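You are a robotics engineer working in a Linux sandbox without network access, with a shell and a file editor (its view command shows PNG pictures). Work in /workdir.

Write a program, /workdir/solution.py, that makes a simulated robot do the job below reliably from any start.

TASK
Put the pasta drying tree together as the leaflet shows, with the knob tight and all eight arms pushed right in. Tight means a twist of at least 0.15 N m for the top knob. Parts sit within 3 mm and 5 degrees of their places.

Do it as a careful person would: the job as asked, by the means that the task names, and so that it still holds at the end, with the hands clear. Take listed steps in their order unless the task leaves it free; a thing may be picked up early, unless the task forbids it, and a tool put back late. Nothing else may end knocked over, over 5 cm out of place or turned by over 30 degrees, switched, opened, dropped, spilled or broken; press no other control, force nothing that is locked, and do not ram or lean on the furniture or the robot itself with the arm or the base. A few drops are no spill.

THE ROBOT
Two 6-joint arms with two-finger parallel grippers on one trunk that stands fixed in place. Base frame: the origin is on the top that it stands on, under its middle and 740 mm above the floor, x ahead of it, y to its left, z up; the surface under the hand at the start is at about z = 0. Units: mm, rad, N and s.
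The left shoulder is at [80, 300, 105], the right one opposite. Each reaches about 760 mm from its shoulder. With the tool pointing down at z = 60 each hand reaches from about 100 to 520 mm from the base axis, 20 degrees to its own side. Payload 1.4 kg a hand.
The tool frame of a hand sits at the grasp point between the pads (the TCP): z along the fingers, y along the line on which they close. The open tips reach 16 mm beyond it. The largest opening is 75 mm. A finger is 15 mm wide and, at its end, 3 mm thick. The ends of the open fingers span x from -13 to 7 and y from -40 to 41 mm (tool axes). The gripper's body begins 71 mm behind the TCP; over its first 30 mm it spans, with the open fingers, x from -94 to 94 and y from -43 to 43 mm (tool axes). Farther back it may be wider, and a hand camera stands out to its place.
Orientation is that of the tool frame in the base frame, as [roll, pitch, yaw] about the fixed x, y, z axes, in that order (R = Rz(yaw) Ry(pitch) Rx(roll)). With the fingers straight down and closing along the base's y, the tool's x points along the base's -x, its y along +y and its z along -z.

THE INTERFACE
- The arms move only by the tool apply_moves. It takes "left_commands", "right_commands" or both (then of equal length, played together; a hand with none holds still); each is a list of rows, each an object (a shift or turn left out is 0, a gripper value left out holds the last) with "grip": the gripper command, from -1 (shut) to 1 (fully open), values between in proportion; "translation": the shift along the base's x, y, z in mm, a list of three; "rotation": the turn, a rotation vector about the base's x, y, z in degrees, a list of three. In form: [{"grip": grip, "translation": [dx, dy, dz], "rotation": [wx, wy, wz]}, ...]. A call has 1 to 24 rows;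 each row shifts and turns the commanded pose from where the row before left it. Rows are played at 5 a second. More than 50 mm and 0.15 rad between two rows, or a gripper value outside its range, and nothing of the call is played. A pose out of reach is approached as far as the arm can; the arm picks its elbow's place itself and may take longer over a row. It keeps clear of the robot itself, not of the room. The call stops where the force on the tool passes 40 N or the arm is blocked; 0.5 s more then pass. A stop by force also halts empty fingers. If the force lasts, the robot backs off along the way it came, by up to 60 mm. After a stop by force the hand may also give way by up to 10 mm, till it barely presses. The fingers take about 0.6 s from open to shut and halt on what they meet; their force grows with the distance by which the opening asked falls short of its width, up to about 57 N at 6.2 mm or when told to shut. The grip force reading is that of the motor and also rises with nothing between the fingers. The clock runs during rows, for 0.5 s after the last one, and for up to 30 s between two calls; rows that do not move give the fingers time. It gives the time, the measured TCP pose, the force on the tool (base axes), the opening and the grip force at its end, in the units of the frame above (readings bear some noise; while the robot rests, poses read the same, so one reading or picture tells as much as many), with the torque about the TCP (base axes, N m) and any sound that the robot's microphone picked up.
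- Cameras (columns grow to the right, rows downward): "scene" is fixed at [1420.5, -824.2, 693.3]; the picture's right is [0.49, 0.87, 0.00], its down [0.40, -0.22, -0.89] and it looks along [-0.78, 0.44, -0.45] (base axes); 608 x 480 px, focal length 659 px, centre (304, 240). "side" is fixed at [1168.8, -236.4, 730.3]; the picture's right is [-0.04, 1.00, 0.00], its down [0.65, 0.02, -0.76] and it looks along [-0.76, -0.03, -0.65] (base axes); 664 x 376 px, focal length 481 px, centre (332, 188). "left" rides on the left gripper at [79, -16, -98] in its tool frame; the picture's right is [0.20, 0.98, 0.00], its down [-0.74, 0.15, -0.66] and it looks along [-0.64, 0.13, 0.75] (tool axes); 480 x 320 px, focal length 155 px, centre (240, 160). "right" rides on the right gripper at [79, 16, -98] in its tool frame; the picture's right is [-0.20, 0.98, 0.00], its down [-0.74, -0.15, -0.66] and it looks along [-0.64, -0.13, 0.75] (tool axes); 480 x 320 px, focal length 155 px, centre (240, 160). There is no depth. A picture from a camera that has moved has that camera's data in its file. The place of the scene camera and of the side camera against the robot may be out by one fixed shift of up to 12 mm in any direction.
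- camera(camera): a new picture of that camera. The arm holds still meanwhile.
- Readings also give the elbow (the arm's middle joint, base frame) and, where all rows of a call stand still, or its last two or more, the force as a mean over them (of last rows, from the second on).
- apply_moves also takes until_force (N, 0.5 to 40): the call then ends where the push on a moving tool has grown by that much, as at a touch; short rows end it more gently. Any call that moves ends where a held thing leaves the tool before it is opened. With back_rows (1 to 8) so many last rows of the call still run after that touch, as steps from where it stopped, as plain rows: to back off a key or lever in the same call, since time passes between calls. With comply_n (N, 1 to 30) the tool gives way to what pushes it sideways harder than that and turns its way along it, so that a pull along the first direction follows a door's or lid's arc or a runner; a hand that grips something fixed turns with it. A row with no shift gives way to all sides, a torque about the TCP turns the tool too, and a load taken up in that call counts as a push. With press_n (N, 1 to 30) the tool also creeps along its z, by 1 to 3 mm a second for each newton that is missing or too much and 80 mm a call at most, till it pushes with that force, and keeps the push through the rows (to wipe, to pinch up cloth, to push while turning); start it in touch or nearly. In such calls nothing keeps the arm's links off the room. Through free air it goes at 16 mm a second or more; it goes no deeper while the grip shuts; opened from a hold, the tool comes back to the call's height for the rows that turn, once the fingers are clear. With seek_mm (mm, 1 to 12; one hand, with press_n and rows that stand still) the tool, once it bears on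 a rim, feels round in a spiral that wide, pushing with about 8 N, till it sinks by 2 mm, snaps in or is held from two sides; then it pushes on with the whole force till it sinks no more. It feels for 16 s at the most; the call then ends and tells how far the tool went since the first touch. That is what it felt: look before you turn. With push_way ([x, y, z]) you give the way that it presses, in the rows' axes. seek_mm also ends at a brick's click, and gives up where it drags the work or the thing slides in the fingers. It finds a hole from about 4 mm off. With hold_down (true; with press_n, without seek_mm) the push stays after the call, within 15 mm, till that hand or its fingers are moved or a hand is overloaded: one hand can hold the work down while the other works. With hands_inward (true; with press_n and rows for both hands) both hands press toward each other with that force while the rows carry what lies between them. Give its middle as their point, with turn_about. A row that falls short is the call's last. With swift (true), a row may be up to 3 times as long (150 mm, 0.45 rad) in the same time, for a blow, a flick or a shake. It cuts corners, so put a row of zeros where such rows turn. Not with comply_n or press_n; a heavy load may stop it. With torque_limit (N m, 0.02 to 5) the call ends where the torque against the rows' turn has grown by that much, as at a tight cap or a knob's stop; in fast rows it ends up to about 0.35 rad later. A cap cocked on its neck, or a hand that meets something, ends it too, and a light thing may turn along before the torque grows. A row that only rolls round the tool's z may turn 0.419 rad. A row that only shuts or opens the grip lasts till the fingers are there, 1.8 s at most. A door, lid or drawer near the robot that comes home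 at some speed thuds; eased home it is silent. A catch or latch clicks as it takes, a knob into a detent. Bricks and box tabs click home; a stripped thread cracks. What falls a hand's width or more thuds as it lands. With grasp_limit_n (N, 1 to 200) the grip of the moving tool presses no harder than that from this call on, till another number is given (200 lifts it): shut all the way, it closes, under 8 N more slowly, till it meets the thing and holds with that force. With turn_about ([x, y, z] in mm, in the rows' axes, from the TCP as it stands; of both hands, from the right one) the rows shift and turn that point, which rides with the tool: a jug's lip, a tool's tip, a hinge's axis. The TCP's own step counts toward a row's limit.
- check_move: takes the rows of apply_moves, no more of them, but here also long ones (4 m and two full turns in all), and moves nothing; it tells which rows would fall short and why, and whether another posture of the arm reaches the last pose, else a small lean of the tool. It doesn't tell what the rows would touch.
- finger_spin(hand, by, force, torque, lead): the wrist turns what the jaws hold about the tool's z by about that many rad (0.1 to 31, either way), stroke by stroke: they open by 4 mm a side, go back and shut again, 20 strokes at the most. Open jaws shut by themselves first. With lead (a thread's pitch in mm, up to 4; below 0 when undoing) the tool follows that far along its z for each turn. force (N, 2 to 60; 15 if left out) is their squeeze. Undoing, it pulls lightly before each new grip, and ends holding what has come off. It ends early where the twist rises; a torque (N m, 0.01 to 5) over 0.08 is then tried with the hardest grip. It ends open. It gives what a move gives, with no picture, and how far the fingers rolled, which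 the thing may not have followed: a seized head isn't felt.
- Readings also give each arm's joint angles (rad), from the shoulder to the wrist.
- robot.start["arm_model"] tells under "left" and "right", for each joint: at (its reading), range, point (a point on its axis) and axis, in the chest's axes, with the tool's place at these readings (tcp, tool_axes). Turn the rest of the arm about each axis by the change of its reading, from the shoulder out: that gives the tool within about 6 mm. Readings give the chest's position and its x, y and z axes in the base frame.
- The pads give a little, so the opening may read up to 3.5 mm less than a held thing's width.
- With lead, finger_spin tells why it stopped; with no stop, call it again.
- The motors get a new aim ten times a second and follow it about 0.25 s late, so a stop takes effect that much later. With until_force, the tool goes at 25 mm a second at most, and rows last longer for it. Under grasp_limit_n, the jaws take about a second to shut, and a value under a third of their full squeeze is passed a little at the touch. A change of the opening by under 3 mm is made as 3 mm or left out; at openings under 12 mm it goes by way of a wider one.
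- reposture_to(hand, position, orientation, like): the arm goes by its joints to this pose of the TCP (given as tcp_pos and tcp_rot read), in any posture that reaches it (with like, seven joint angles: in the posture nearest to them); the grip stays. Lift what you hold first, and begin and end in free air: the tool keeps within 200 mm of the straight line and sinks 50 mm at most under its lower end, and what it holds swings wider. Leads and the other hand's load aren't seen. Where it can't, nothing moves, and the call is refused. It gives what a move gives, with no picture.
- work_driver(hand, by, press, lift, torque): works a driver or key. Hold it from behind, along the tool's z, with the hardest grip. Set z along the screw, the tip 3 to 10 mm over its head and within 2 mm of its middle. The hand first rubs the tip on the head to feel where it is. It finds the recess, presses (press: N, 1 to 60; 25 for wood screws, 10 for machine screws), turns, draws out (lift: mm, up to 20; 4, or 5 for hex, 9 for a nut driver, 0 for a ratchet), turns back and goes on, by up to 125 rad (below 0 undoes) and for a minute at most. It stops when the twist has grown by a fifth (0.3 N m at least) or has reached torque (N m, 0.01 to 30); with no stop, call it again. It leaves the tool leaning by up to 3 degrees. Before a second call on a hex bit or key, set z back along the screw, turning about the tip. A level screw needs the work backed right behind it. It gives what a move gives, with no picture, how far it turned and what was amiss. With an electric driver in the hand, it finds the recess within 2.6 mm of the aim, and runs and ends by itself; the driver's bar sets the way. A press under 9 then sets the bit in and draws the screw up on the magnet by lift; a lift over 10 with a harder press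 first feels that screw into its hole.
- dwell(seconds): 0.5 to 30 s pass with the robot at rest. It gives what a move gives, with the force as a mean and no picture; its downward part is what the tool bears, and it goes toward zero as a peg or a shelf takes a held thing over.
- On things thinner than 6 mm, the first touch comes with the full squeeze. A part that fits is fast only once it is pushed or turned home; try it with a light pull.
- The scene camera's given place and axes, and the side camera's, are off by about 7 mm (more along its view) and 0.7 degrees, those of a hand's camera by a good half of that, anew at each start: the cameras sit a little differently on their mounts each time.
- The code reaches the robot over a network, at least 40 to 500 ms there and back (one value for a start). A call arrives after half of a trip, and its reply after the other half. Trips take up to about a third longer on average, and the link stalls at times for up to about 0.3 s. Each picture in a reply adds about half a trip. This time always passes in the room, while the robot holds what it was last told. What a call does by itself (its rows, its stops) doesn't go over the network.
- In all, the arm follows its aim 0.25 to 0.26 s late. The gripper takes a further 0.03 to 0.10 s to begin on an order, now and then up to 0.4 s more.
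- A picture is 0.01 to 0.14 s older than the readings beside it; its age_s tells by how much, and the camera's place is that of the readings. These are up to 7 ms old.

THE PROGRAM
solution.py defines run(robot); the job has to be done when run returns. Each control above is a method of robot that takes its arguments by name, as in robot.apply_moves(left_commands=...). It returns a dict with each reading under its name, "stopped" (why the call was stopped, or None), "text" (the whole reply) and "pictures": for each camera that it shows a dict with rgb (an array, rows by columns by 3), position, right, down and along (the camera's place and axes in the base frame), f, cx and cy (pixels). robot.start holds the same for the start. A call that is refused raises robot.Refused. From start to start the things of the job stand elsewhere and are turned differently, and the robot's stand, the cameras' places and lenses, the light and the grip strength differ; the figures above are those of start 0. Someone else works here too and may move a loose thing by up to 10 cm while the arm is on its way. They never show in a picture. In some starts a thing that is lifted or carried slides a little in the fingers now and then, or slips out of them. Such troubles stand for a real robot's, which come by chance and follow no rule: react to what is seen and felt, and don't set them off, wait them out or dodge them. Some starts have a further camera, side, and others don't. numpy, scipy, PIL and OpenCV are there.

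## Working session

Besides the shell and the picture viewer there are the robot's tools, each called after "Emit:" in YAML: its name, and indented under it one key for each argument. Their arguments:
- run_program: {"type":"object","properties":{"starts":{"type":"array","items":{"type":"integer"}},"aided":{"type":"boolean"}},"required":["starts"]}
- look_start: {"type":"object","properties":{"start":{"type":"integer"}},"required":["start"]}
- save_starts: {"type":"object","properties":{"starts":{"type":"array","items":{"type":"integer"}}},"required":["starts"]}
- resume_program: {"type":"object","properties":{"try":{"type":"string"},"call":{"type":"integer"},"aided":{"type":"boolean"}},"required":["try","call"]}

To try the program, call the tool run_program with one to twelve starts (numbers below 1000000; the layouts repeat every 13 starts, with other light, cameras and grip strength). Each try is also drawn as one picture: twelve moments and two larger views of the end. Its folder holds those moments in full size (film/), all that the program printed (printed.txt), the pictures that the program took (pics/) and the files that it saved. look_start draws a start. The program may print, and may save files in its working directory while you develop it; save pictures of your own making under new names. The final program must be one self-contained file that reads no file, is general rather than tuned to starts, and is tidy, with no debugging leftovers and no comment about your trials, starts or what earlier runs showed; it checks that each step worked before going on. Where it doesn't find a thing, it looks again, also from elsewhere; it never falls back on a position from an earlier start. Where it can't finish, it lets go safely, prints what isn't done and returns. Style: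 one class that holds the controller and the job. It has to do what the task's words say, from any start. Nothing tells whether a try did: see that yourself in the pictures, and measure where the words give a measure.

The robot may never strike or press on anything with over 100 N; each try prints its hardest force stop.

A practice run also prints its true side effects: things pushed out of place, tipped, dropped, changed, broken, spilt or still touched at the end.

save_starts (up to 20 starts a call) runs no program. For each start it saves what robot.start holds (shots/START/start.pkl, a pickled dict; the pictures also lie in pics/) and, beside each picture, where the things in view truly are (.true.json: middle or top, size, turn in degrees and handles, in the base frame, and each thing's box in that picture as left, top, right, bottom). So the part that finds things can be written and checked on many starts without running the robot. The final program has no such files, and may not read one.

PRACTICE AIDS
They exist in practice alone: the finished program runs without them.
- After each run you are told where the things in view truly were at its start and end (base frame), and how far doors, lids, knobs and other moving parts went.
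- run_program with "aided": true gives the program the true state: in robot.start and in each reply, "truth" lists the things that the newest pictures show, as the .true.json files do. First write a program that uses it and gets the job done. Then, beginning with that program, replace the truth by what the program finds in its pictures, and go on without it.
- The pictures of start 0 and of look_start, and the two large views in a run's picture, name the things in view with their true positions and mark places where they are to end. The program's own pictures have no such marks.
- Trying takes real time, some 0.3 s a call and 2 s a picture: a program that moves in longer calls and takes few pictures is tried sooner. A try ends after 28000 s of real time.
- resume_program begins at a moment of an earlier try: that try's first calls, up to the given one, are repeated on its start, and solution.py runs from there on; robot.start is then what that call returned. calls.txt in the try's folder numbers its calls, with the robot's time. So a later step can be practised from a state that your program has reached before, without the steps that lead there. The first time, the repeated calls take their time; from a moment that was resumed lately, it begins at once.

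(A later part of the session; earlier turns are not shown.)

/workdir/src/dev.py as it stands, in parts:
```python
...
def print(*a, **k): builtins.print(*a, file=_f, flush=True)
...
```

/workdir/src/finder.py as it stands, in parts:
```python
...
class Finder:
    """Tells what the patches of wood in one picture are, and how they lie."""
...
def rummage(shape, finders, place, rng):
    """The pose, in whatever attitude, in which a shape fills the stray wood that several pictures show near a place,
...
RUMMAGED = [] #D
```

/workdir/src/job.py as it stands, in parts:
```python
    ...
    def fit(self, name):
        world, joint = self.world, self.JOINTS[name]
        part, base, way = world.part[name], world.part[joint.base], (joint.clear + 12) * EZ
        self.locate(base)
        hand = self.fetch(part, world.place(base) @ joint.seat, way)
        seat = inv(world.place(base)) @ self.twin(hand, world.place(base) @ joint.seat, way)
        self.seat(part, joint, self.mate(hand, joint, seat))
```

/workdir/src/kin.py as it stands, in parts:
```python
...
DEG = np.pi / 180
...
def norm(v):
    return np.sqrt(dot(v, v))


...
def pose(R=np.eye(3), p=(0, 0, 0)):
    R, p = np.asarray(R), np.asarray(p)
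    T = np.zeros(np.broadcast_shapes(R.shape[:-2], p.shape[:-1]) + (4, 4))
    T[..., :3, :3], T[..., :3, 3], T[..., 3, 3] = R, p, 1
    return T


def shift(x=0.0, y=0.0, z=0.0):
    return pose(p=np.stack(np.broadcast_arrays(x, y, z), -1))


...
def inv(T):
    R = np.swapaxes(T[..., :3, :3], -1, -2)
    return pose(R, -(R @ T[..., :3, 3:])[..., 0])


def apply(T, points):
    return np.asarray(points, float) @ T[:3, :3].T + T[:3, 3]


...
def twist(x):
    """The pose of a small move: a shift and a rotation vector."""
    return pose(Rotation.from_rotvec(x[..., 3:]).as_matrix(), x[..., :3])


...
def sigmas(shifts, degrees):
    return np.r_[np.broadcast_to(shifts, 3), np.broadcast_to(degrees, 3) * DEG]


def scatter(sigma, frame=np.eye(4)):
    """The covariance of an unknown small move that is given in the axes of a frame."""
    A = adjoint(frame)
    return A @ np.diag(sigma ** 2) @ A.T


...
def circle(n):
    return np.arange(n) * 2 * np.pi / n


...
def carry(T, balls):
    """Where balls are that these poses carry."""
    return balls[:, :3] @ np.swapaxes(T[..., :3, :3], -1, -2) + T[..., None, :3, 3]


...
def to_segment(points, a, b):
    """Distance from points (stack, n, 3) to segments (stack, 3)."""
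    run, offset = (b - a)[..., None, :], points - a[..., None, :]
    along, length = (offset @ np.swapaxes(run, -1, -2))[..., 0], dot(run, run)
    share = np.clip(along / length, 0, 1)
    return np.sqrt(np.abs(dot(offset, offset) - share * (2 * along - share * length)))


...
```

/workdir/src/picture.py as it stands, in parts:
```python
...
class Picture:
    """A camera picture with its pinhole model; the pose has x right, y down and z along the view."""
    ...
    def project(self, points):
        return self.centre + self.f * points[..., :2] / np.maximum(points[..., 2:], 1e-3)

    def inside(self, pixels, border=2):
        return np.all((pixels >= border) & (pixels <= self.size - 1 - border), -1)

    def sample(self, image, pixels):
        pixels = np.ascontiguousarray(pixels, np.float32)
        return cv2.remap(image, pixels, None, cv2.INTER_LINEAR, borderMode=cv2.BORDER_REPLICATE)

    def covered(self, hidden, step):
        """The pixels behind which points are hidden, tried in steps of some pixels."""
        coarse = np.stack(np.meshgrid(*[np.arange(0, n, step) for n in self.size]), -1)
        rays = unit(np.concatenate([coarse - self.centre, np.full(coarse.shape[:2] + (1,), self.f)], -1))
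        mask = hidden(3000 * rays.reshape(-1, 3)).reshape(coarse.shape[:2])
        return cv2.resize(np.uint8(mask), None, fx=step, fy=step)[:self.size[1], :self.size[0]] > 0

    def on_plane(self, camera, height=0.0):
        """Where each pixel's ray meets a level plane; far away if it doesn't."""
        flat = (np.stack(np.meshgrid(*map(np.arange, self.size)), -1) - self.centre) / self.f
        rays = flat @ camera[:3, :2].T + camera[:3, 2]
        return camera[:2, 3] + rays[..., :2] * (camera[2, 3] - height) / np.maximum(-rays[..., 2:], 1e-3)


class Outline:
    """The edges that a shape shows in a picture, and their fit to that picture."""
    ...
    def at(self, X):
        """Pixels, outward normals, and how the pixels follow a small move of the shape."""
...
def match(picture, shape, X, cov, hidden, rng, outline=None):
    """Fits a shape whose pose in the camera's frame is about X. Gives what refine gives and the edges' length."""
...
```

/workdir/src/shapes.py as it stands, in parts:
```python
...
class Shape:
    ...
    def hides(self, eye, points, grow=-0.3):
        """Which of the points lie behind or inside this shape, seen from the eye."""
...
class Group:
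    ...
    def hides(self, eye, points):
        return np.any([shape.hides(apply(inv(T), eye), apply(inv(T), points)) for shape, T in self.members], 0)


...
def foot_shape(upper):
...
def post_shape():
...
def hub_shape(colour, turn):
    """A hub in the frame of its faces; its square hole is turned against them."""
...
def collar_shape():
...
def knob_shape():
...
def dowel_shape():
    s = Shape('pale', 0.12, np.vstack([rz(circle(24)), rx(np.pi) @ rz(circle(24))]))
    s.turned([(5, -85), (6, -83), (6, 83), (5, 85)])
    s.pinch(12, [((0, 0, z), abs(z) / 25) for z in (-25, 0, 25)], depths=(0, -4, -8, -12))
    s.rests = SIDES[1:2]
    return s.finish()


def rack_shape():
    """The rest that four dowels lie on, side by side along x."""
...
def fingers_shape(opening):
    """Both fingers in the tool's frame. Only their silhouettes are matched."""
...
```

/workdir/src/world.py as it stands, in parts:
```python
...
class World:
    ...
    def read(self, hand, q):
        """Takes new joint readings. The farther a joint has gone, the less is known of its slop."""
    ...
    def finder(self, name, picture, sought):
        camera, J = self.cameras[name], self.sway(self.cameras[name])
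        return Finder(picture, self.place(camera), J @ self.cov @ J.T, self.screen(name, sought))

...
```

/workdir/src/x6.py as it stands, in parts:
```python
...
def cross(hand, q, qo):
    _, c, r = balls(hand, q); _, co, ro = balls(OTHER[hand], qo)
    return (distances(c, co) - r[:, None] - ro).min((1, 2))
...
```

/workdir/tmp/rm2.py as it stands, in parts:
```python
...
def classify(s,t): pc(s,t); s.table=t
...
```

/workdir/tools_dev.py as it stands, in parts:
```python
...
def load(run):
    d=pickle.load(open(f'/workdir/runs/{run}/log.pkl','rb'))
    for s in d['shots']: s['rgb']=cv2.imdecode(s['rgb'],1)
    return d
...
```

```bash
cd /workdir && cat > tmp/rmh.py <<'EOF'
import sys,pickle,time,glob,os
import numpy as np
np.set_printoptions(precision=2,suppress=True,linewidth=200,legacy='1.25')
exec(compile(''.join(open(f'/workdir/src/{f}.py').read() for f in ('kin','shapes','picture','finder')),'src','exec'))
SH={'lower foot':foot_shape(False),'upper foot':foot_shape(True),'post':post_shape(),'pale hub':hub_shape('pale',0),'collar':collar_shape(),'dark hub':hub_shape('dark',np.pi/4),'knob':knob_shape(),'dowel':dowel_shape(),'rack':rack_shape()}
NAMES={'lower cross foot':'lower foot','upper cross foot':'upper foot','pasta tree post':'post','pale hub':'pale hub','dark hub':'dark hub','spacer collar':'collar','top knob':'knob','drying arm':'dowel'}
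def case(tag):
    c=pickle.load(open(f'/workdir/tmp/rm/{tag}.pkl','rb')); F=[]
    for f in c['finders']:
        p=Picture(f['shot']); p.classify(f['tones'])
        def mk(f):
            camera=f['camera']; eye=camera[:3,3]; op=iter(f['opening'].values())
            covers=[(SH[n] if n!='fingers' else fingers_shape(round(next(op),1)),b,g) for n,b,g in f['covers']]
            def hidden(points):
                points=apply(camera,points); mask=(to_segment(f['centres'],eye,points)<f['radii']).any(1)
                for shape,back,grow in covers: mask[~mask]=shape.hides(apply(back,eye),apply(back,points[~mask]),grow)
                return mask
            return hidden
        F.append(Finder(p,f['camera'],f['doubt'],mk(f)))
    c['F']=F; c['shape']=SH[c['name']]; c['scene']=[(SH[n],T) for n,T in c['parts']]
    ts={}
    for tr in c['truth']:
        for t in tr or ():
            if NAMES.get(t['name'])==c['name']: ts[tuple(np.round(np.array(t['centre'])/8))]=t
    others=[apply(T,SH[n].middle) for n,T in c['parts'] if n==c['name']]
    c['true']=[t for t in ts.values() if all(norm(o-t['centre'])>17 for o in others)]
    return c
TAGS=sorted(os.path.basename(f)[:-4] for f in glob.glob('/workdir/tmp/rm/*.pkl'))
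def draw(c,Ts=(),K=1):
    ims=[]
    for f in c['F']:
        im=cv2.resize(np.uint8(f.picture.image[...,::-1]),None,fx=K,fy=K)
        for T,col in zip(Ts,((0,0,255),(255,0,0),(0,255,255))):
            if T is None: continue
            X=inv(f.camera)@T
            for u in Outline(f.picture,c['shape'],X,f.hidden).at(X)[0]: cv2.circle(im,tuple(np.round((u+.5)*K-.5).astype(int)),0,col,-1)
        for t in c['true']:
            u=f.picture.project(apply(inv(f.camera),np.array(t['centre'],float))); cv2.circle(im,tuple(int(x) for x in np.clip((u+.5)*K,-999,9999)),3,(255,0,255),1)
        ims.append(im)
    while len(ims)<4: ims.append(0*ims[0])
    return np.hstack(ims)
EOF
cat > tmp/rm3.py <<'EOF'
exec(open('/workdir/tmp/rmh.py').read())
for tag in TAGS:
    c=case(tag); print(tag,c['name'],c['place'][:2],c['known'],[(t['centre'],t['yaw'],t.get('tilt')) for t in c['true']][:3],[round(norm(f.camera[:3,3]-c['place'])) for f in c['F']])
cv2.imwrite('/workdir/tmp/m.png',np.vstack([draw(case(t)) for t in sys.argv[1:]]))
EOF
./py tmp/rm3.py 0_067 0_190 1_470 8_073
```

```text
0_067 upper foot [ 411.38 -204.76] False [([401.0, -198.0, 41.0], -170.0, 0)] [215, 211, 210, 206]
0_077 upper foot [ 400.02 -186.67] False [([401.0, -198.0, 41.0], -170.0, 0)] [205, 201, 203, 205]
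0_087 upper foot [ 470.92 -157.57] False [([401.0, -198.0, 41.0], -170.0, 0)] [203, 204, 199, 204]
0_134 upper foot [ 411.38 -204.76] False [([401.0, -198.0, 41.0], -170.0, 0)] [205, 206, 206, 208]
0_190 dowel [ 562.7  -513.62] False [([557.0, -513.0, 32.0], 98.0, 90), ([153.0, 82.0, 18.0], 144.0, 90)] [236, 215, 205, 200]
0_201 dowel [ 607.81 -497.59] False [([557.0, -513.0, 32.0], 98.0, 90), ([153.0, 82.0, 18.0], 144.0, 90)] [206, 206, 212, 263]
0_212 dowel [ 618.92 -511.34] False [([557.0, -513.0, 32.0], 98.0, 90), ([153.0, 82.0, 18.0], 144.0, 90)] [204, 228, 213, 241]
0_261 dowel [ 562.7  -513.62] False [([557.0, -513.0, 32.0], 98.0, 90), ([153.0, 82.0, 18.0], 144.0, 90)] [281, 207, 209, 207]
0_273 dowel [ 607.85 -497.9 ] False [([557.0, -513.0, 32.0], 98.0, 90), ([153.0, 82.0, 18.0], 144.0, 90)] [211, 210, 207, 197]
0_283 dowel [ 619.08 -511.62] False [([557.0, -513.0, 32.0], 98.0, 90), ([153.0, 82.0, 18.0], 144.0, 90)] [206, 220, 230, 218]
0_504 pale hub [ 301.83 -118.91] True [([294.0, -121.0, 29.0], -2.0, 90)] [204, 205, 201, 203]
1_074 knob [304.12 -50.7 ] True [([301.0, -50.0, 17.0], -132.0, 90)] [206, 204, 207, 207]
1_202 dowel [215.82  88.76] False [([212.0, 85.0, 35.0], -126.0, 86), ([584.0, -423.0, 18.0], 168.0, 90)] [201, 208, 205, 209]
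1_254 dowel [215.82  88.76] False [([212.0, 85.0, 35.0], -126.0, 86), ([584.0, -423.0, 18.0], 168.0, 90)] [204, 217, 206, 235]
1_313 dowel [215.82  88.76] False [([212.0, 85.0, 35.0], -126.0, 86), ([584.0, -423.0, 18.0], 168.0, 90)] [199, 200, 202, 208]
1_470 pale hub [ 314.44 -118.16] False [([332.0, -124.0, 40.0], 5.0, 90)] [203, 219, 210, 202]
1_531 pale hub [ 314.33 -118.13] False [([332.0, -124.0, 40.0], 5.0, 90), ([332.0, -31.0, 13.0], -50.0, 180)] [207, 216, 208, 201]
1_598 pale hub [334.48 -26.31] True [([332.0, -31.0, 13.0], -50.0, 180)] [212, 211, 208, 206]
5_065 post [376.42 -92.39] True [([386.0, -91.0, 14.0], -36.0, 90)] [202, 209, 213, 207]
5_115 collar [ 172.1 -244. ] True [([182.0, -242.0, 17.0], -52.0, 90)] [199, 205, 203, 205]
5_173 upper foot [270.63 -83.59] False [([281.0, -81.0, 44.0], -166.0, 1)] [210, 203, 205, 201]
5_231 knob [ 446.66 -311.13] False [] [223, 202, 204, 201]
5_442 dowel [ 426.35 -276.21] False [([445.0, -277.0, 31.0], -19.0, 107), ([187.0, 98.0, 18.0], 160.0, 90)] [214, 205, 206, 199]
8_073 upper foot [ 160.92 -791.74] False [([132.0, -804.0, 20.0], 98.0, 90)] [206, 203, 211, 207]
8_085 upper foot [ 124.88 -810.05] False [([132.0, -804.0, 20.0], 98.0, 90)] [201, 204, 207, 208]
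8_098 upper foot [ 124.05 -819.61] False [([132.0, -804.0, 20.0], 98.0, 90)] [217, 215, 217, 234]
8_162 upper foot [ 160.92 -791.74] False [([127.0, -796.0, 20.0], 100.0, 90)] [212, 199, 223, 209]
8_172 upper foot [ 123.81 -803.9 ] False [([127.0, -796.0, 20.0], 100.0, 90)] [219, 203, 201, 212]
8_182 upper foot [ 123.58 -815.35] False [([127.0, -796.0, 20.0], 100.0, 90)] [217, 200, 211, 206]
8_449 dark hub [ 253.31 -485.74] False [([247.0, -488.0, 42.0], -58.0, 11)] [207, 201, 204, 216]
8_460 dark hub [ 214.   -411.49] False [([247.0, -488.0, 42.0], -58.0, 11)] [205, 216, 202, 203]
8_470 dark hub [ 133.15 -783.91] False [([247.0, -488.0, 42.0], -58.0, 11)] [199, 206, 203, 230]
8_547 dark hub [ 253.31 -485.74] False [([246.0, -482.0, 42.0], -60.0, 11)] [201, 201, 210, 201]
8_557 dark hub [ 210.49 -409.22] False [([246.0, -482.0, 42.0], -60.0, 11)] [201, 200, 202, 207]
8_567 dark hub [ 132.82 -784.07] False [([246.0, -482.0, 42.0], -60.0, 11)] [207, 206, 209, 234]
9_070 dowel [ 308.47 -544.41] False [([326.0, -572.0, 6.0], -87.0, 90), ([316.0, 124.0, 18.0], 71.0, 90)] [210, 202, 209, 204]
9_160 pale hub [ 130.98 -586.89] True [([138.0, -583.0, 13.0], -165.0, 0)] [213, 201, 207, 209]
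9_235 collar [214.16 -15.19] True [([159.0, -7.0, 18.0], -95.0, 90)] [204, 211, 205, 211]
```

View /workdir/tmp/m.png

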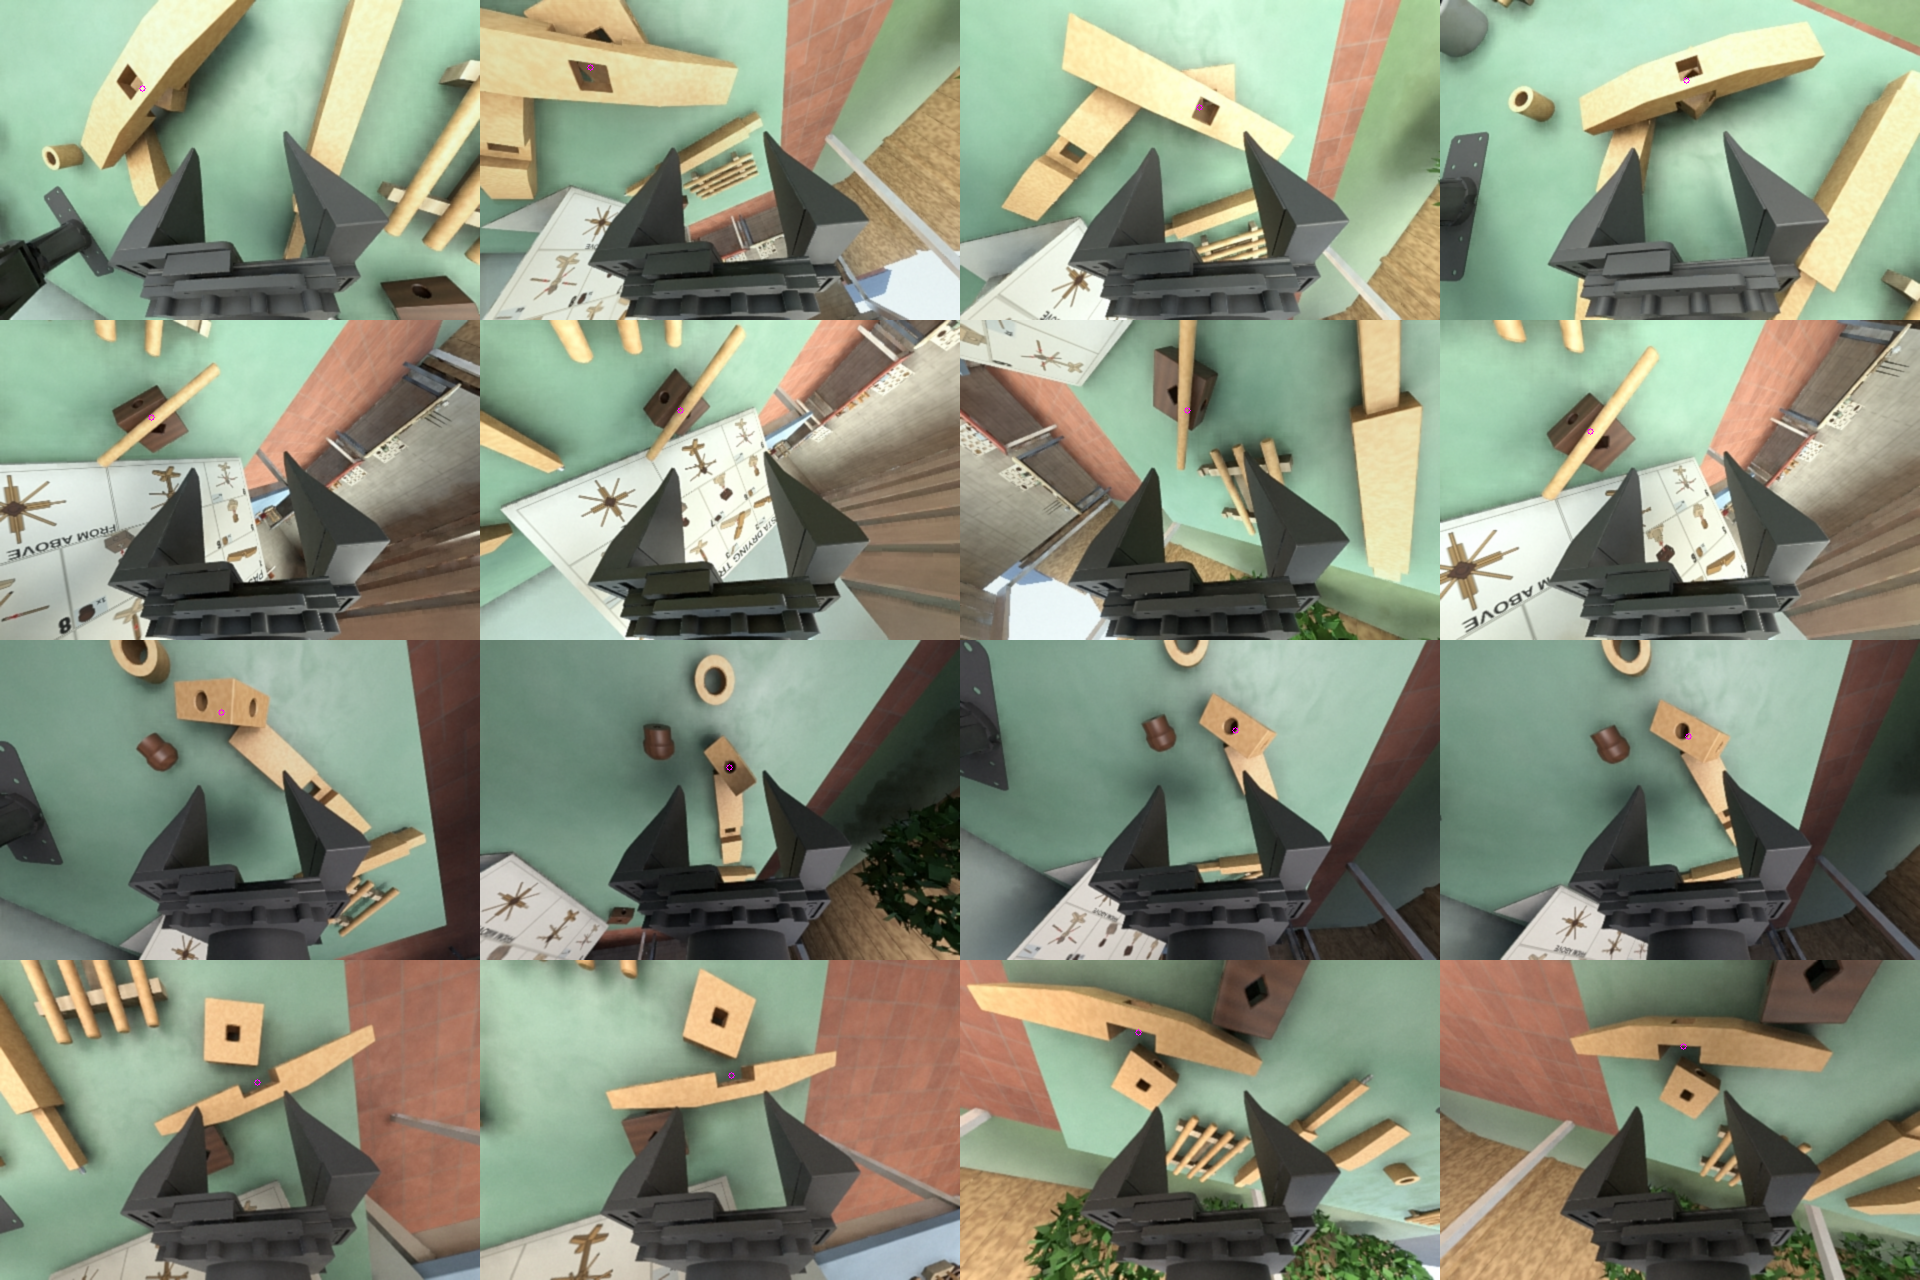

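```bash
cd /workdir && cat > tmp/rm4.py <<'EOF'
exec(open('/workdir/tmp/rmh.py').read())
rows=[]
for tag in sys.argv[1:]:
    c=case(tag); ims=[]
    for f in c['F']:
        p=f.picture; stray=cv2.dilate(np.uint8(p.covered(f.hidden,2)),np.ones((3,3)))==0
        ims.append(np.uint8(np.dstack([~stray*0.6,p.colours['table']*stray*0.5,p.colours[c['shape'].colour]*stray])*255))
    rows.append(np.hstack(ims))
    RUMMAGED.clear(); rummage(c['shape'],c['F'],c['place']*[1,1,0],np.random.default_rng(0))
    print(tag,c['true'][0]['centre'])
    for f,s,X in RUMMAGED[:5]: print('  %.2f'%f,s,apply(X,c['shape'].middle),X[2,:3])
cv2.imwrite('/workdir/tmp/m.png',cv2.resize(np.vstack(rows),None,fx=.75,fy=.75,interpolation=cv2.INTER_AREA))
EOF
./py tmp/rm4.py 0_067 0_190 1_470 8_073 8_449; sed -n 1,110p src/room.py
```

```text
0_067 [401.0, -198.0, 41.0]
  0.47 [0.13, 0.12, 0.12] [ 688.92 -144.25   15.18] [ 0.01  0.01 -1.  ]
  0.45 [0.17, 0.1, 0.15] [ 675.68 -145.7    21.43] [-0.14  0.03 -0.99]
  0.45 [0.15, 0.16, 0.41] [ 658.11 -133.18   17.62] [ 0.07  0.04 -1.  ]
  0.45 [0.13, 0.17, 0.0] [ 652.54 -131.7    22.74] [ 0.14 -0.08 -0.99]
  0.44 [0.13, 0.17, 0.37] [ 651.78 -128.8    17.12] [ 0.05  0.02 -1.  ]
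0_190 [557.0, -513.0, 32.0]
  1.00 [0.07, 0.35, 0.34, 0.22] [ 790.7  -744.62   27.  ] [-0.93  0.3   0.22]
  1.00 [0.23, 0.49, 0.22, 0.5] [ 793.7  -783.62   30.  ] [-0.06  0.99 -0.15]
  1.00 [0.1, 0.45, 0.27, 0.41] [ 796.7  -744.62   30.  ] [ 0.92 -0.33  0.22]
  1.00 [0.09, 0.5, 0.3, 0.21] [ 742.7  -681.62   57.  ] [-0.43  0.84 -0.32]
  1.00 [0.01, 0.17, 0.24, 0.09] [ 823.7  -783.62   21.  ] [-0.71 -0.7  -0.09]
1_470 [332.0, -124.0, 40.0]
  0.77 [0.42, 0.38, 0.41, 0.41] [529.74 -57.98  27.46] [-0.69 -0.15 -0.71]
  0.77 [0.43, 0.35, 0.41, 0.4] [519.65 -58.73  33.34] [-0.35 -0.63 -0.69]
  0.77 [0.44, 0.33, 0.39, 0.4] [525.59 -56.25  29.94] [ 0.7   0.02 -0.72]
  0.76 [0.42, 0.35, 0.38, 0.38] [525.11 -61.72  32.37] [ 0.08 -0.72 -0.69]
  0.76 [0.42, 0.31, 0.38, 0.41] [522.02 -62.01  33.94] [ 0.07 -0.73 -0.69]
8_073 [132.0, -804.0, 20.0]
  0.91 [0.07, 0.06, 0.13, 0.21] [ 151.33 -883.94  114.54] [-0.94 -0.19 -0.28]
  0.90 [0.07, 0.07, 0.11, 0.18] [ 149.99 -879.22  121.75] [-0.95 -0.15 -0.27]
  0.87 [0.08, 0.04, 0.18, 0.23] [ 160.59 -893.9   106.19] [ 0.86 -0.11 -0.5 ]
  0.86 [0.18, 0.16, 0.33, 0.22] [ 158.06 -890.57  107.74] [-0.88 -0.3  -0.37]
  0.86 [0.23, 0.13, 0.39, 0.22] [ 153.19 -891.69  104.1 ] [-0.84 -0.33 -0.42]
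8_449 [247.0, -488.0, 42.0]
  0.67 [0.41, 0.24, 0.45] [ 424.72 -562.02   27.55] [-0.81 -0.1  -0.57]
  0.67 [0.41, 0.24, 0.45] [ 424.38 -560.93   27.93] [-0.81 -0.1  -0.57]
  0.66 [0.35, 0.26, 0.48] [ 421.07 -565.81   31.03] [-0.01 -0.82 -0.57]
  0.66 [0.37, 0.3, 0.46] [ 420.87 -563.88   31.03] [-0.02 -0.82 -0.58]
  0.65 [0.24, 0.23, 0.23] [ 446.41 -555.96   16.54] [ 0.11 -0.01 -0.99]


# ---------------------------------------------------------------- where the arms can go

JOINT_REACH = np.array([450, 420, 330, 240, 180, 110.0])


class Room:
    """The table, what stands on it besides the parts, and the free ways between these."""

    CELL, CORNER, CELLS, TALLEST = 10.0, np.array([-400.0, -1100.0, 0.0]), (140, 160), 290
    FOOTPRINTS = (((0, 0), 75), (BASE['left'][:2], 125), (BASE['right'][:2], 125))
    LEEWAY, ELBOW_ROOM, BODY_ROOM = 5 * DEG, 12, 5

    def __init__(self, world, rng):
        self.world, self.rng = world, rng
        self.views, self.refused = [], {hand: [] for hand in HANDS}
        self.forgive()
        self.cells = self.CORNER[:2] + self.CELL * np.indices(self.CELLS).transpose(1, 2, 0)
        self.table, self.wall = np.zeros(self.CELLS), (EX, -200.0)
        self.set_heights(np.full(self.CELLS, self.TALLEST))

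    def forgive(self):
        """Forgets the postures in which a step has failed, and the extra room that the robot has asked for."""
        self.shunned = {hand: [] for hand in HANDS}
        self.elbow_room, self.body_room = self.ELBOW_ROOM, self.BODY_ROOM

    def set_heights(self, heights):
        self.heights = heights #D
        filled = (np.arange(40) * self.CELL <= heights[..., None]) & (heights[..., None] > 0)
        self.space = (ndimage.distance_transform_edt(~filled, self.CELL) - self.CELL).astype(np.float32)

    def lookup(self, field, points):
        cells = (points - self.CORNER[:field.ndim]) / self.CELL
        return ndimage.map_coordinates(field, np.moveaxis(cells, -1, 0), order=1, mode='nearest')

    def note(self, name, picture):
        """Keeps what a picture tells of free space: wherever table or wood shows, nothing else stands."""
        table = picture.colours['table'] > 0.5
        other = (~table & (picture.colours['wood'] < 0.5)).astype(np.uint8)
        broad = cv2.morphologyEx(other, cv2.MORPH_OPEN, np.ones((5, 5)))
        drawn = cv2.morphologyEx(broad & (picture.colours['robot'] < 0.5), cv2.MORPH_CLOSE, np.ones((21, 21)))
        free = table | ((broad | drawn) == 0)
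        kinds = np.where(self.world.covered(name, picture), 0, 1 + free + table).astype(np.uint8)
        self.views.append((name, self.world.joints.get(name), picture.f, picture.centre, kinds))

    def with_leaflet(self, heights, solid, rim, facing):
        """Heights in which the leaflet leans back from its lower edge; that is sought among some cells."""
        edges = (shift(*self.cells[rim].T)[:, None] @ rz(facing + np.arange(-30, 31, 2) * DEG)).reshape(-1, 4, 4)
        strip = np.transpose(grid((8, 16, 30), np.arange(-200, 201, 25), 0))
        behind, before = (self.lookup(solid * 1.0, carry(edges, k * strip)[..., :2]).mean(1) for k in (-1, 1))
        self.leaflet_fit = (behind - before).max(), edges[(behind - before).argmax()] #D
        if np.max(behind - before, initial=0) < 0.7:
            return heights
        edge = edges[np.argmax(behind - before)]
        ahead, aside = np.moveaxis((self.cells - edge[:2, 3]) @ edge[:2, :2], -1, 0)
        slope, near = np.clip(24 - 2 * ahead, 0, self.TALLEST), np.abs(ahead + 5) < 145
        heights = np.where(near & (np.abs(aside) < 185), slope, heights)
        return np.where(near & (np.abs(aside) < 350), np.minimum(heights, slope), heights)

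    def votes(self, levels):
        """For each cell and level, how many noted pictures show it blocked, before wood and before the table."""
        voxels = np.concatenate([np.repeat(self.cells[:, :, None], len(levels), 2),
                                 np.broadcast_to(levels[:, None], self.CELLS + (len(levels), 1))], -1)
        votes = np.zeros((4,) + voxels.shape[:3], np.int16)
        for name, q, f, centre, kinds in self.views:
            camera = self.world.cameras[name].pose
            seen = apply(inv(camera if q is None else self.world.arm(name, q)[0] @ camera), voxels)
            pixels = np.rint(centre + f * seen[..., :2] / np.maximum(seen[..., 2:], 1e-3))
            shown = (seen[..., 2] > 30) & np.all((pixels >= 0) & (pixels < kinds.shape[::-1]), -1)
            shown &= (norm(seen) < 750) | (q is None)
            kind = np.zeros(shown.shape, np.uint8)
            kind[shown] = kinds[tuple(pixels[shown].astype(int).T[::-1])]
            votes += kind == np.arange(4)[:, None, None, None]
        return votes[1:]

    def remap(self):
        """Carves the fixed obstacles and the table's outline out of all noted pictures."""
        levels = np.arange(0, self.TALLEST, 20)
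        blocked, wood, table = self.votes(levels)
        green = ndimage.binary_opening(table[..., 0] > 0.5 * (wood + blocked)[..., 0], np.ones((3, 3)))
        labels, _ = ndimage.label(ndimage.binary_closing(green, np.ones((5, 5))))
        near = labels[(norm(self.cells - [150, -150]) < 250) & (labels > 0)]
        corners = np.int32(hull(np.argwhere(labels == np.bincount(near, minlength=1).argmax())[:, ::-1]))
        top = cv2.fillConvexPoly(np.zeros(self.CELLS, np.uint8), corners, 1) > 0
        standing = wood + table <= 0.2 * blocked
        spots = self.cells[top]
        front = unit(np.linalg.eigh(np.cov(spots.T))[1][:, 0])
        front = min((rz(a)[:2, :2] @ front * np.sign(front[0]) for a in np.arange(-12, 13) * DEG),
                    key=lambda way: np.ptp(spots @ way))
        depth, side = self.cells @ front - min(spots @ front), front[::-1] * [-1, 1]
        inside = np.minimum(self.cells @ side - min(spots @ side), max(spots @ side) - self.cells @ side)
        behind = (depth < 400) & (inside > 0)
        own = np.any([norm(self.cells - centre) < radius for centre, radius in self.FOOTPRINTS], 0)
        solid = ndimage.binary_opening(standing[..., 0] & ~own & (top | behind), np.ones((5, 5)))
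        # A glossy thing mirrors the table at its foot, and shows only higher up.
        glossy = (standing & (blocked > 1))[..., :4].any(2) & ~own & behind & (inside > 70)
        bodies = solid | ndimage.binary_opening(glossy, np.ones((5, 5)))
        overhang = ndimage.binary_dilation(bodies, np.ones((11, 11))) & ~own
        standing &= solid[..., None] | (overhang[..., None] & (blocked > 1))
        standing = ndimage.binary_opening(standing, np.ones((3, 3, 1)))
        heights = np.minimum((standing * (levels + 20)).max(2), self.TALLEST)
        rim = solid & (depth > 150) & ndimage.binary_dilation(green, iterations=2)
        heights = self.with_leaflet(heights, solid, rim, np.arctan2(front[1], front[0]))
        self.wall = np.r_[front, 0], min(spots @ front)
        self.set_heights(heights)
        self.table = ndimage.distance_transform_edt(top & ~own & (heights == 0), self.CELL) - self.CELL

    def scene(self, skip=()):
        return [(part.shape, self.world.place(part)) for part in self.world.parts if part not in skip]
```

View /workdir/tmp/m.png

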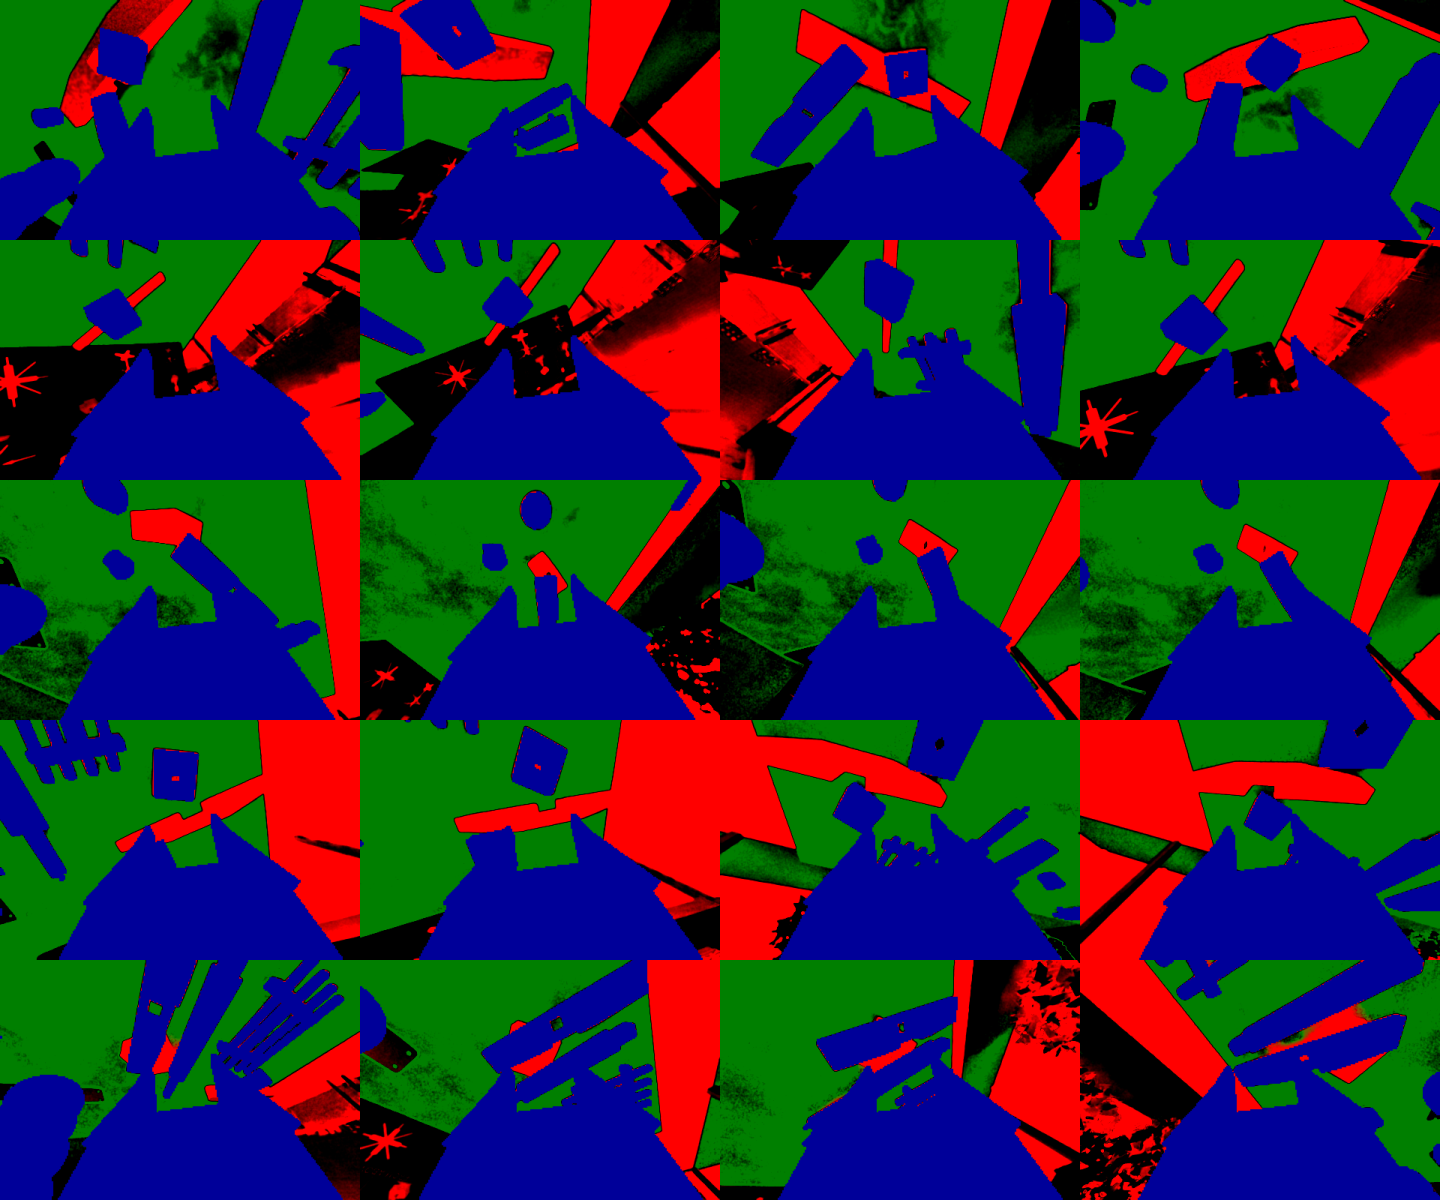

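```bash
cd /workdir && cat > tmp/rm5.py <<'EOF'
exec(open('/workdir/tmp/rmh.py').read())
exec(open('/workdir/tmp/rmx.py').read())
import resource
def table_of(c):
    return lambda points: ndimage.map_coordinates(c['table'],np.moveaxis((points-[-400.,-1100.])/10,-1,0),order=1,mode='nearest')
tags=[t for t in TAGS if not sys.argv[1:] or t in sys.argv[1:]]
if os.environ.get('H'): tags=tags[int(os.environ['H'])::2]
ims=[]
for tag in tags:
  c=case(tag)
  for seed in range(int(os.environ.get('N',1))):
    RUMMAGED.clear(); t0=time.time(); T=rummage(c['shape'],c['F'],c['place']*[1,1,0],table_of(c),np.random.default_rng(seed)); t0=time.time()-t0
    near=min(c['true'],key=lambda t:norm(t['centre']-c['place']),default=None)
    R=sorted(RUMMAGED,key=lambda r:-r[0])
    if T is None: s='NONE'
    else:
        m=apply(T,c['shape'].middle); e=m-near['centre'] if near else m
        s='%s err %s tilt %.0f/%s'%('ok ' if norm(e)<17 else 'BAD',e.round(),np.degrees(np.arccos(T[2,2])),near and near.get('tilt'))
    print(tag,'%-10s'%c['name'],'d=%3.0f'%(norm((near['centre']-c['place'])[:2]) if near else -1),'%.1fs'%t0,s,' | ',' '.join('%.2f/%.2f/%.0f'%(r[0],r[1],norm(apply(r[2],c['shape'].middle)-near['centre']) if near else -1) for r in R[:5]))
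  if sys.argv[1:]: ims.append(draw(c,[T if T is not None else R[0][2] if R else None]))
if ims: cv2.imwrite('/workdir/tmp/m.png',np.vstack(ims))
print('peak MB',resource.getrusage(0).ru_maxrss//1024)
EOF
cat > tmp/rmx.py <<'EOF'
def signs(self, colour, table):
    picture = self.picture
    stray = cv2.dilate(np.uint8(picture.covered(self.hidden, 2)), np.ones((3, 3))) == 0
    bare = stray & (table(picture.on_plane(self.camera)) > 0)
    return np.float32(picture.colours[colour] * (0.25 + 0.75 * bare) - 2 * picture.colours['table'] * stray)
def votes(self, space, colour, table):
    picture, S, back = self.picture, signs(self, colour, table), inv(self.camera)
    out = []
    for slab in space:
        seen = apply(back, slab); pixels = picture.project(seen)
        out.append(picture.sample(S, pixels.clip(-1, 1000)) * picture.inside(pixels) * (seen[..., 2] > 20))
    return np.array(out)

def rummage(shape, finders, place, table, rng):
    cell, size, corner = 3.0, (160, 160, 38), place - [240, 240, 6]
    space = corner + cell * np.moveaxis(np.indices(size), 0, -1)
    V = sum(votes(finder, space, shape.colour, table) for finder in finders) / len(finders)
    V[..., :2] = -2
    if not np.any(V > 0.4):
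        return None
    probes, centred = shape.probes(rng) - shape.middle, shift(*-shape.middle)

    def fill(T):
        cells = np.moveaxis((carry(T, probes) - corner) / cell, -1, 0)
        return ndimage.map_coordinates(V, cells, order=1, mode='nearest').mean(-1)
    seeds = pose(Rotation.random(20000, rng).as_matrix(), rng.choice(space[V > 0.4], 20000))
    poses = seeds[np.argsort(-np.concatenate([fill(s) for s in np.split(seeds, 10)]))[:50]]
    reach = np.r_[1, 1, 1, 1 / np.sqrt(np.mean(norm(np.cross(probes[:, None], np.eye(3))) ** 2, 0))]
    for step in np.geomspace(9, 0.6, 18):
        moves = twist(np.vstack([np.zeros(6), step * reach * rng.standard_normal((50, 6))]))
        trials = poses[:, None] @ moves
        poses = trials[np.arange(len(poses)), fill(trials).argmax(1)]
    best, cov = (0.6, None), scatter(sigmas(2, np.minimum(1.5 * reach[3:] / DEG, 6)), inv(centred))
    for T in poses[np.argsort(-fill(poses))[:25:2]]:
        fits = [fit for finder in finders
                if (fit := match(finder.picture, shape, inv(finder.camera) @ T @ centred, cov, finder.hidden, rng))]
        if len(fits) > 1 and fill(T) > 0.25:
            share = np.average([fit[1] for fit in fits], weights=[fit[4] for fit in fits])
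            x = np.linalg.solve(sum(fit[2] for fit in fits) + np.linalg.inv(cov), sum(fit[3] for fit in fits))
            RUMMAGED.append((share, fill(T), T @ centred @ twist(x)))
            best = max(best, (share, T @ centred @ twist(x)), key=lambda scored: scored[0])
    return best[1]
EOF
cat > tmp/rm5.sh <<'EOF'
(H=0 ./py tmp/rm5.py > tmp/h0.txt 2>&1 &  H=1 ./py tmp/rm5.py > tmp/h1.txt 2>&1; wait); cat tmp/h0.txt tmp/h1.txt | sort
EOF
bash tmp/rm5.sh
```

```text
0_067 upper foot d= 12 3.1s ok  err [4. 0. 0.] tilt 0/0  |  0.96/0.63/4 0.96/0.64/4 0.95/0.63/4 0.88/0.63/5 0.45/0.64/15
0_077 upper foot d= 11 3.0s ok  err [ 4. -0.  1.] tilt 0/0  |  0.96/0.68/4 0.95/0.69/4 0.61/0.69/7 0.54/0.68/12 0.37/0.70/15
0_087 upper foot d= 81 3.0s NONE  |  0.54/0.61/14 0.39/0.64/27 0.39/0.64/18 0.36/0.64/12 0.33/0.63/12
0_134 upper foot d= 12 2.7s ok  err [ 4. -1.  0.] tilt 0/0  |  0.95/0.51/4 0.95/0.51/4 0.94/0.51/4 0.94/0.51/4 0.94/0.51/4
0_190 dowel      d=  6 2.1s ok  err [ 5. -4.  0.] tilt 91/90  |  0.92/0.55/6 0.91/0.59/7 0.91/0.56/7 0.90/0.52/5 0.89/0.58/6
0_201 dowel      d= 53 2.1s ok  err [-4. -5.  0.] tilt 90/90  |  0.88/0.55/6 0.87/0.49/4 0.85/0.53/12 0.84/0.52/18 0.84/0.47/17
0_212 dowel      d= 62 2.3s ok  err [ 7. -3.  0.] tilt 90/90  |  0.97/0.48/7 0.97/0.44/7 0.96/0.45/7 0.96/0.46/7 0.94/0.43/6
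0_261 dowel      d=  6 2.2s ok  err [ 5. -3.  1.] tilt 90/90  |  0.93/0.58/7 0.75/0.40/31 0.75/0.40/29 0.75/0.39/30 0.75/0.40/30
0_273 dowel      d= 53 2.2s BAD err [-16.  -7.   0.] tilt 90/90  |  0.87/0.51/17 0.86/0.46/18 0.86/0.46/18 0.86/0.49/19 0.86/0.52/17
0_283 dowel      d= 62 2.3s ok  err [ 6. -4.  0.] tilt 89/90  |  0.93/0.54/7 0.90/0.54/7 0.89/0.48/10 0.82/0.47/11 0.81/0.50/5
0_504 pale hub   d=  8 3.2s ok  err [ 8.  1. -0.] tilt 91/90  |  0.96/0.91/8 0.95/0.90/8 0.95/0.92/8 0.95/0.92/8 0.95/0.89/8
1_074 knob       d=  3 2.2s NONE  |  0.59/0.84/6 0.59/0.84/7 0.58/0.85/6 0.57/0.82/5 0.57/0.84/6
1_202 dowel      d=  5 2.1s NONE  |  0.55/0.78/140 0.55/0.78/140 0.54/0.78/140 0.54/0.78/140 0.48/0.78/146
1_254 dowel      d=  5 2.2s NONE  |  0.53/0.82/163 0.52/0.81/163 0.52/0.81/154 0.52/0.82/156 0.52/0.82/160
1_313 dowel      d=  5 2.5s ok  err [3. 3. 1.] tilt 94/86  |  0.85/0.51/4 0.70/0.62/140 0.69/0.63/139 0.66/0.60/167 0.27/0.46/192
1_470 pale hub   d= 19 2.6s NONE  |  0.44/0.80/199 0.44/0.77/199 0.43/0.76/204 0.42/0.78/205 0.42/0.79/204
1_531 pale hub   d= 19 2.4s NONE  |  0.31/0.50/220 0.31/0.50/202 0.31/0.50/195 0.30/0.50/198 0.29/0.50/229
1_598 pale hub   d=  5 2.8s NONE  |  0.32/0.86/163 0.29/0.87/165 0.28/0.85/154 0.27/0.85/168 0.26/0.86/162
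5_065 post       d= 10 2.6s ok  err [-9. -1.  0.] tilt 91/90  |  0.97/0.66/9 0.95/0.69/9 0.94/0.68/9 0.90/0.61/20 0.89/0.59/23
5_115 collar     d= 10 2.2s ok  err [-10.  -3.   1.] tilt 91/90  |  0.92/0.51/11 0.92/0.52/10 0.92/0.51/11 0.91/0.51/11 0.65/0.49/12
5_173 upper foot d= 11 3.2s NONE  |  0.43/0.68/14 0.38/0.68/15 0.38/0.67/5 0.36/0.68/2 0.35/0.68/5
5_231 knob       d= -1 1.9s BAD err [ 405. -306.   19.] tilt 40/None  |  0.68/0.32/-1 0.67/0.32/-1 0.50/0.31/-1 0.44/0.32/-1 0.42/0.32/-1
5_442 dowel      d= 19 2.4s ok  err [-8. -2.  2.] tilt 72/107  |  0.85/0.53/9 0.85/0.54/9 0.85/0.53/9 0.84/0.53/9 0.83/0.53/9
8_073 upper foot d= 31 3.1s NONE  |  0.34/0.81/90 0.23/0.74/156 0.23/0.74/120 0.22/0.74/152 0.21/0.73/123
8_085 upper foot d=  9 2.9s NONE  |  0.42/0.91/68 0.41/0.91/69 0.41/0.87/84 0.37/0.91/71 0.31/0.88/56
8_098 upper foot d= 18 2.9s ok  err [-7.  0.  1.] tilt 90/90  |  0.90/0.87/7 0.32/0.65/132 0.32/0.67/156 0.31/0.69/150 0.30/0.64/143
8_162 upper foot d= 34 2.8s ok  err [-6. -0. -0.] tilt 90/90  |  0.93/0.73/6 0.92/0.74/6 0.92/0.75/6 0.82/0.69/6 0.55/0.64/18
8_172 upper foot d=  9 2.7s ok  err [-4. -9. -1.] tilt 93/90  |  0.78/0.84/10 0.35/0.80/163 0.35/0.79/164 0.35/0.80/163 0.34/0.82/163
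8_182 upper foot d= 20 2.6s NONE  |  0.28/0.94/161 0.27/0.94/165 0.18/0.93/162 0.18/0.94/167 0.17/0.94/163
8_449 dark hub   d=  7 3.0s NONE  |  0.48/0.59/17 0.38/0.58/21 0.38/0.58/32 0.37/0.58/18 0.37/0.57/9
8_460 dark hub   d= 83 2.6s NONE  |  0.44/0.50/20 0.41/0.50/18 0.41/0.51/18 0.39/0.50/17 0.37/0.52/18
8_470 dark hub   d=317 3.2s NONE  |  0.43/0.70/352 0.42/0.69/348 0.42/0.68/321 0.42/0.69/350 0.42/0.71/266
8_547 dark hub   d=  8 3.0s NONE  |  0.59/0.62/19 0.56/0.63/20 0.53/0.62/18 0.52/0.61/20 0.51/0.61/20
8_557 dark hub   d= 81 2.8s NONE  |  0.44/0.42/18 0.43/0.42/17 0.42/0.42/17 0.40/0.42/16 0.40/0.42/18
8_567 dark hub   d=323 2.7s NONE  |  0.48/0.74/306 0.46/0.76/326 0.45/0.80/286 0.44/0.74/321 0.44/0.74/305
9_070 dowel      d= 33 2.5s ok  err [-1. -3.  0.] tilt 90/90  |  0.73/0.78/3 0.72/0.79/4 0.66/0.68/12 0.66/0.66/17 0.66/0.68/15
9_160 pale hub   d=  8 2.9s ok  err [-6. -4.  0.] tilt 179/0  |  0.97/0.89/7 0.96/0.92/7 0.96/0.91/7 0.96/0.90/7 0.63/0.85/18
9_235 collar     d= 56 2.3s ok  err [-8. -1. -0.] tilt 93/90  |  0.97/0.51/8 0.96/0.50/8 0.96/0.52/8 0.96/0.50/8 0.95/0.51/8
peak MB 359
peak MB 362
```

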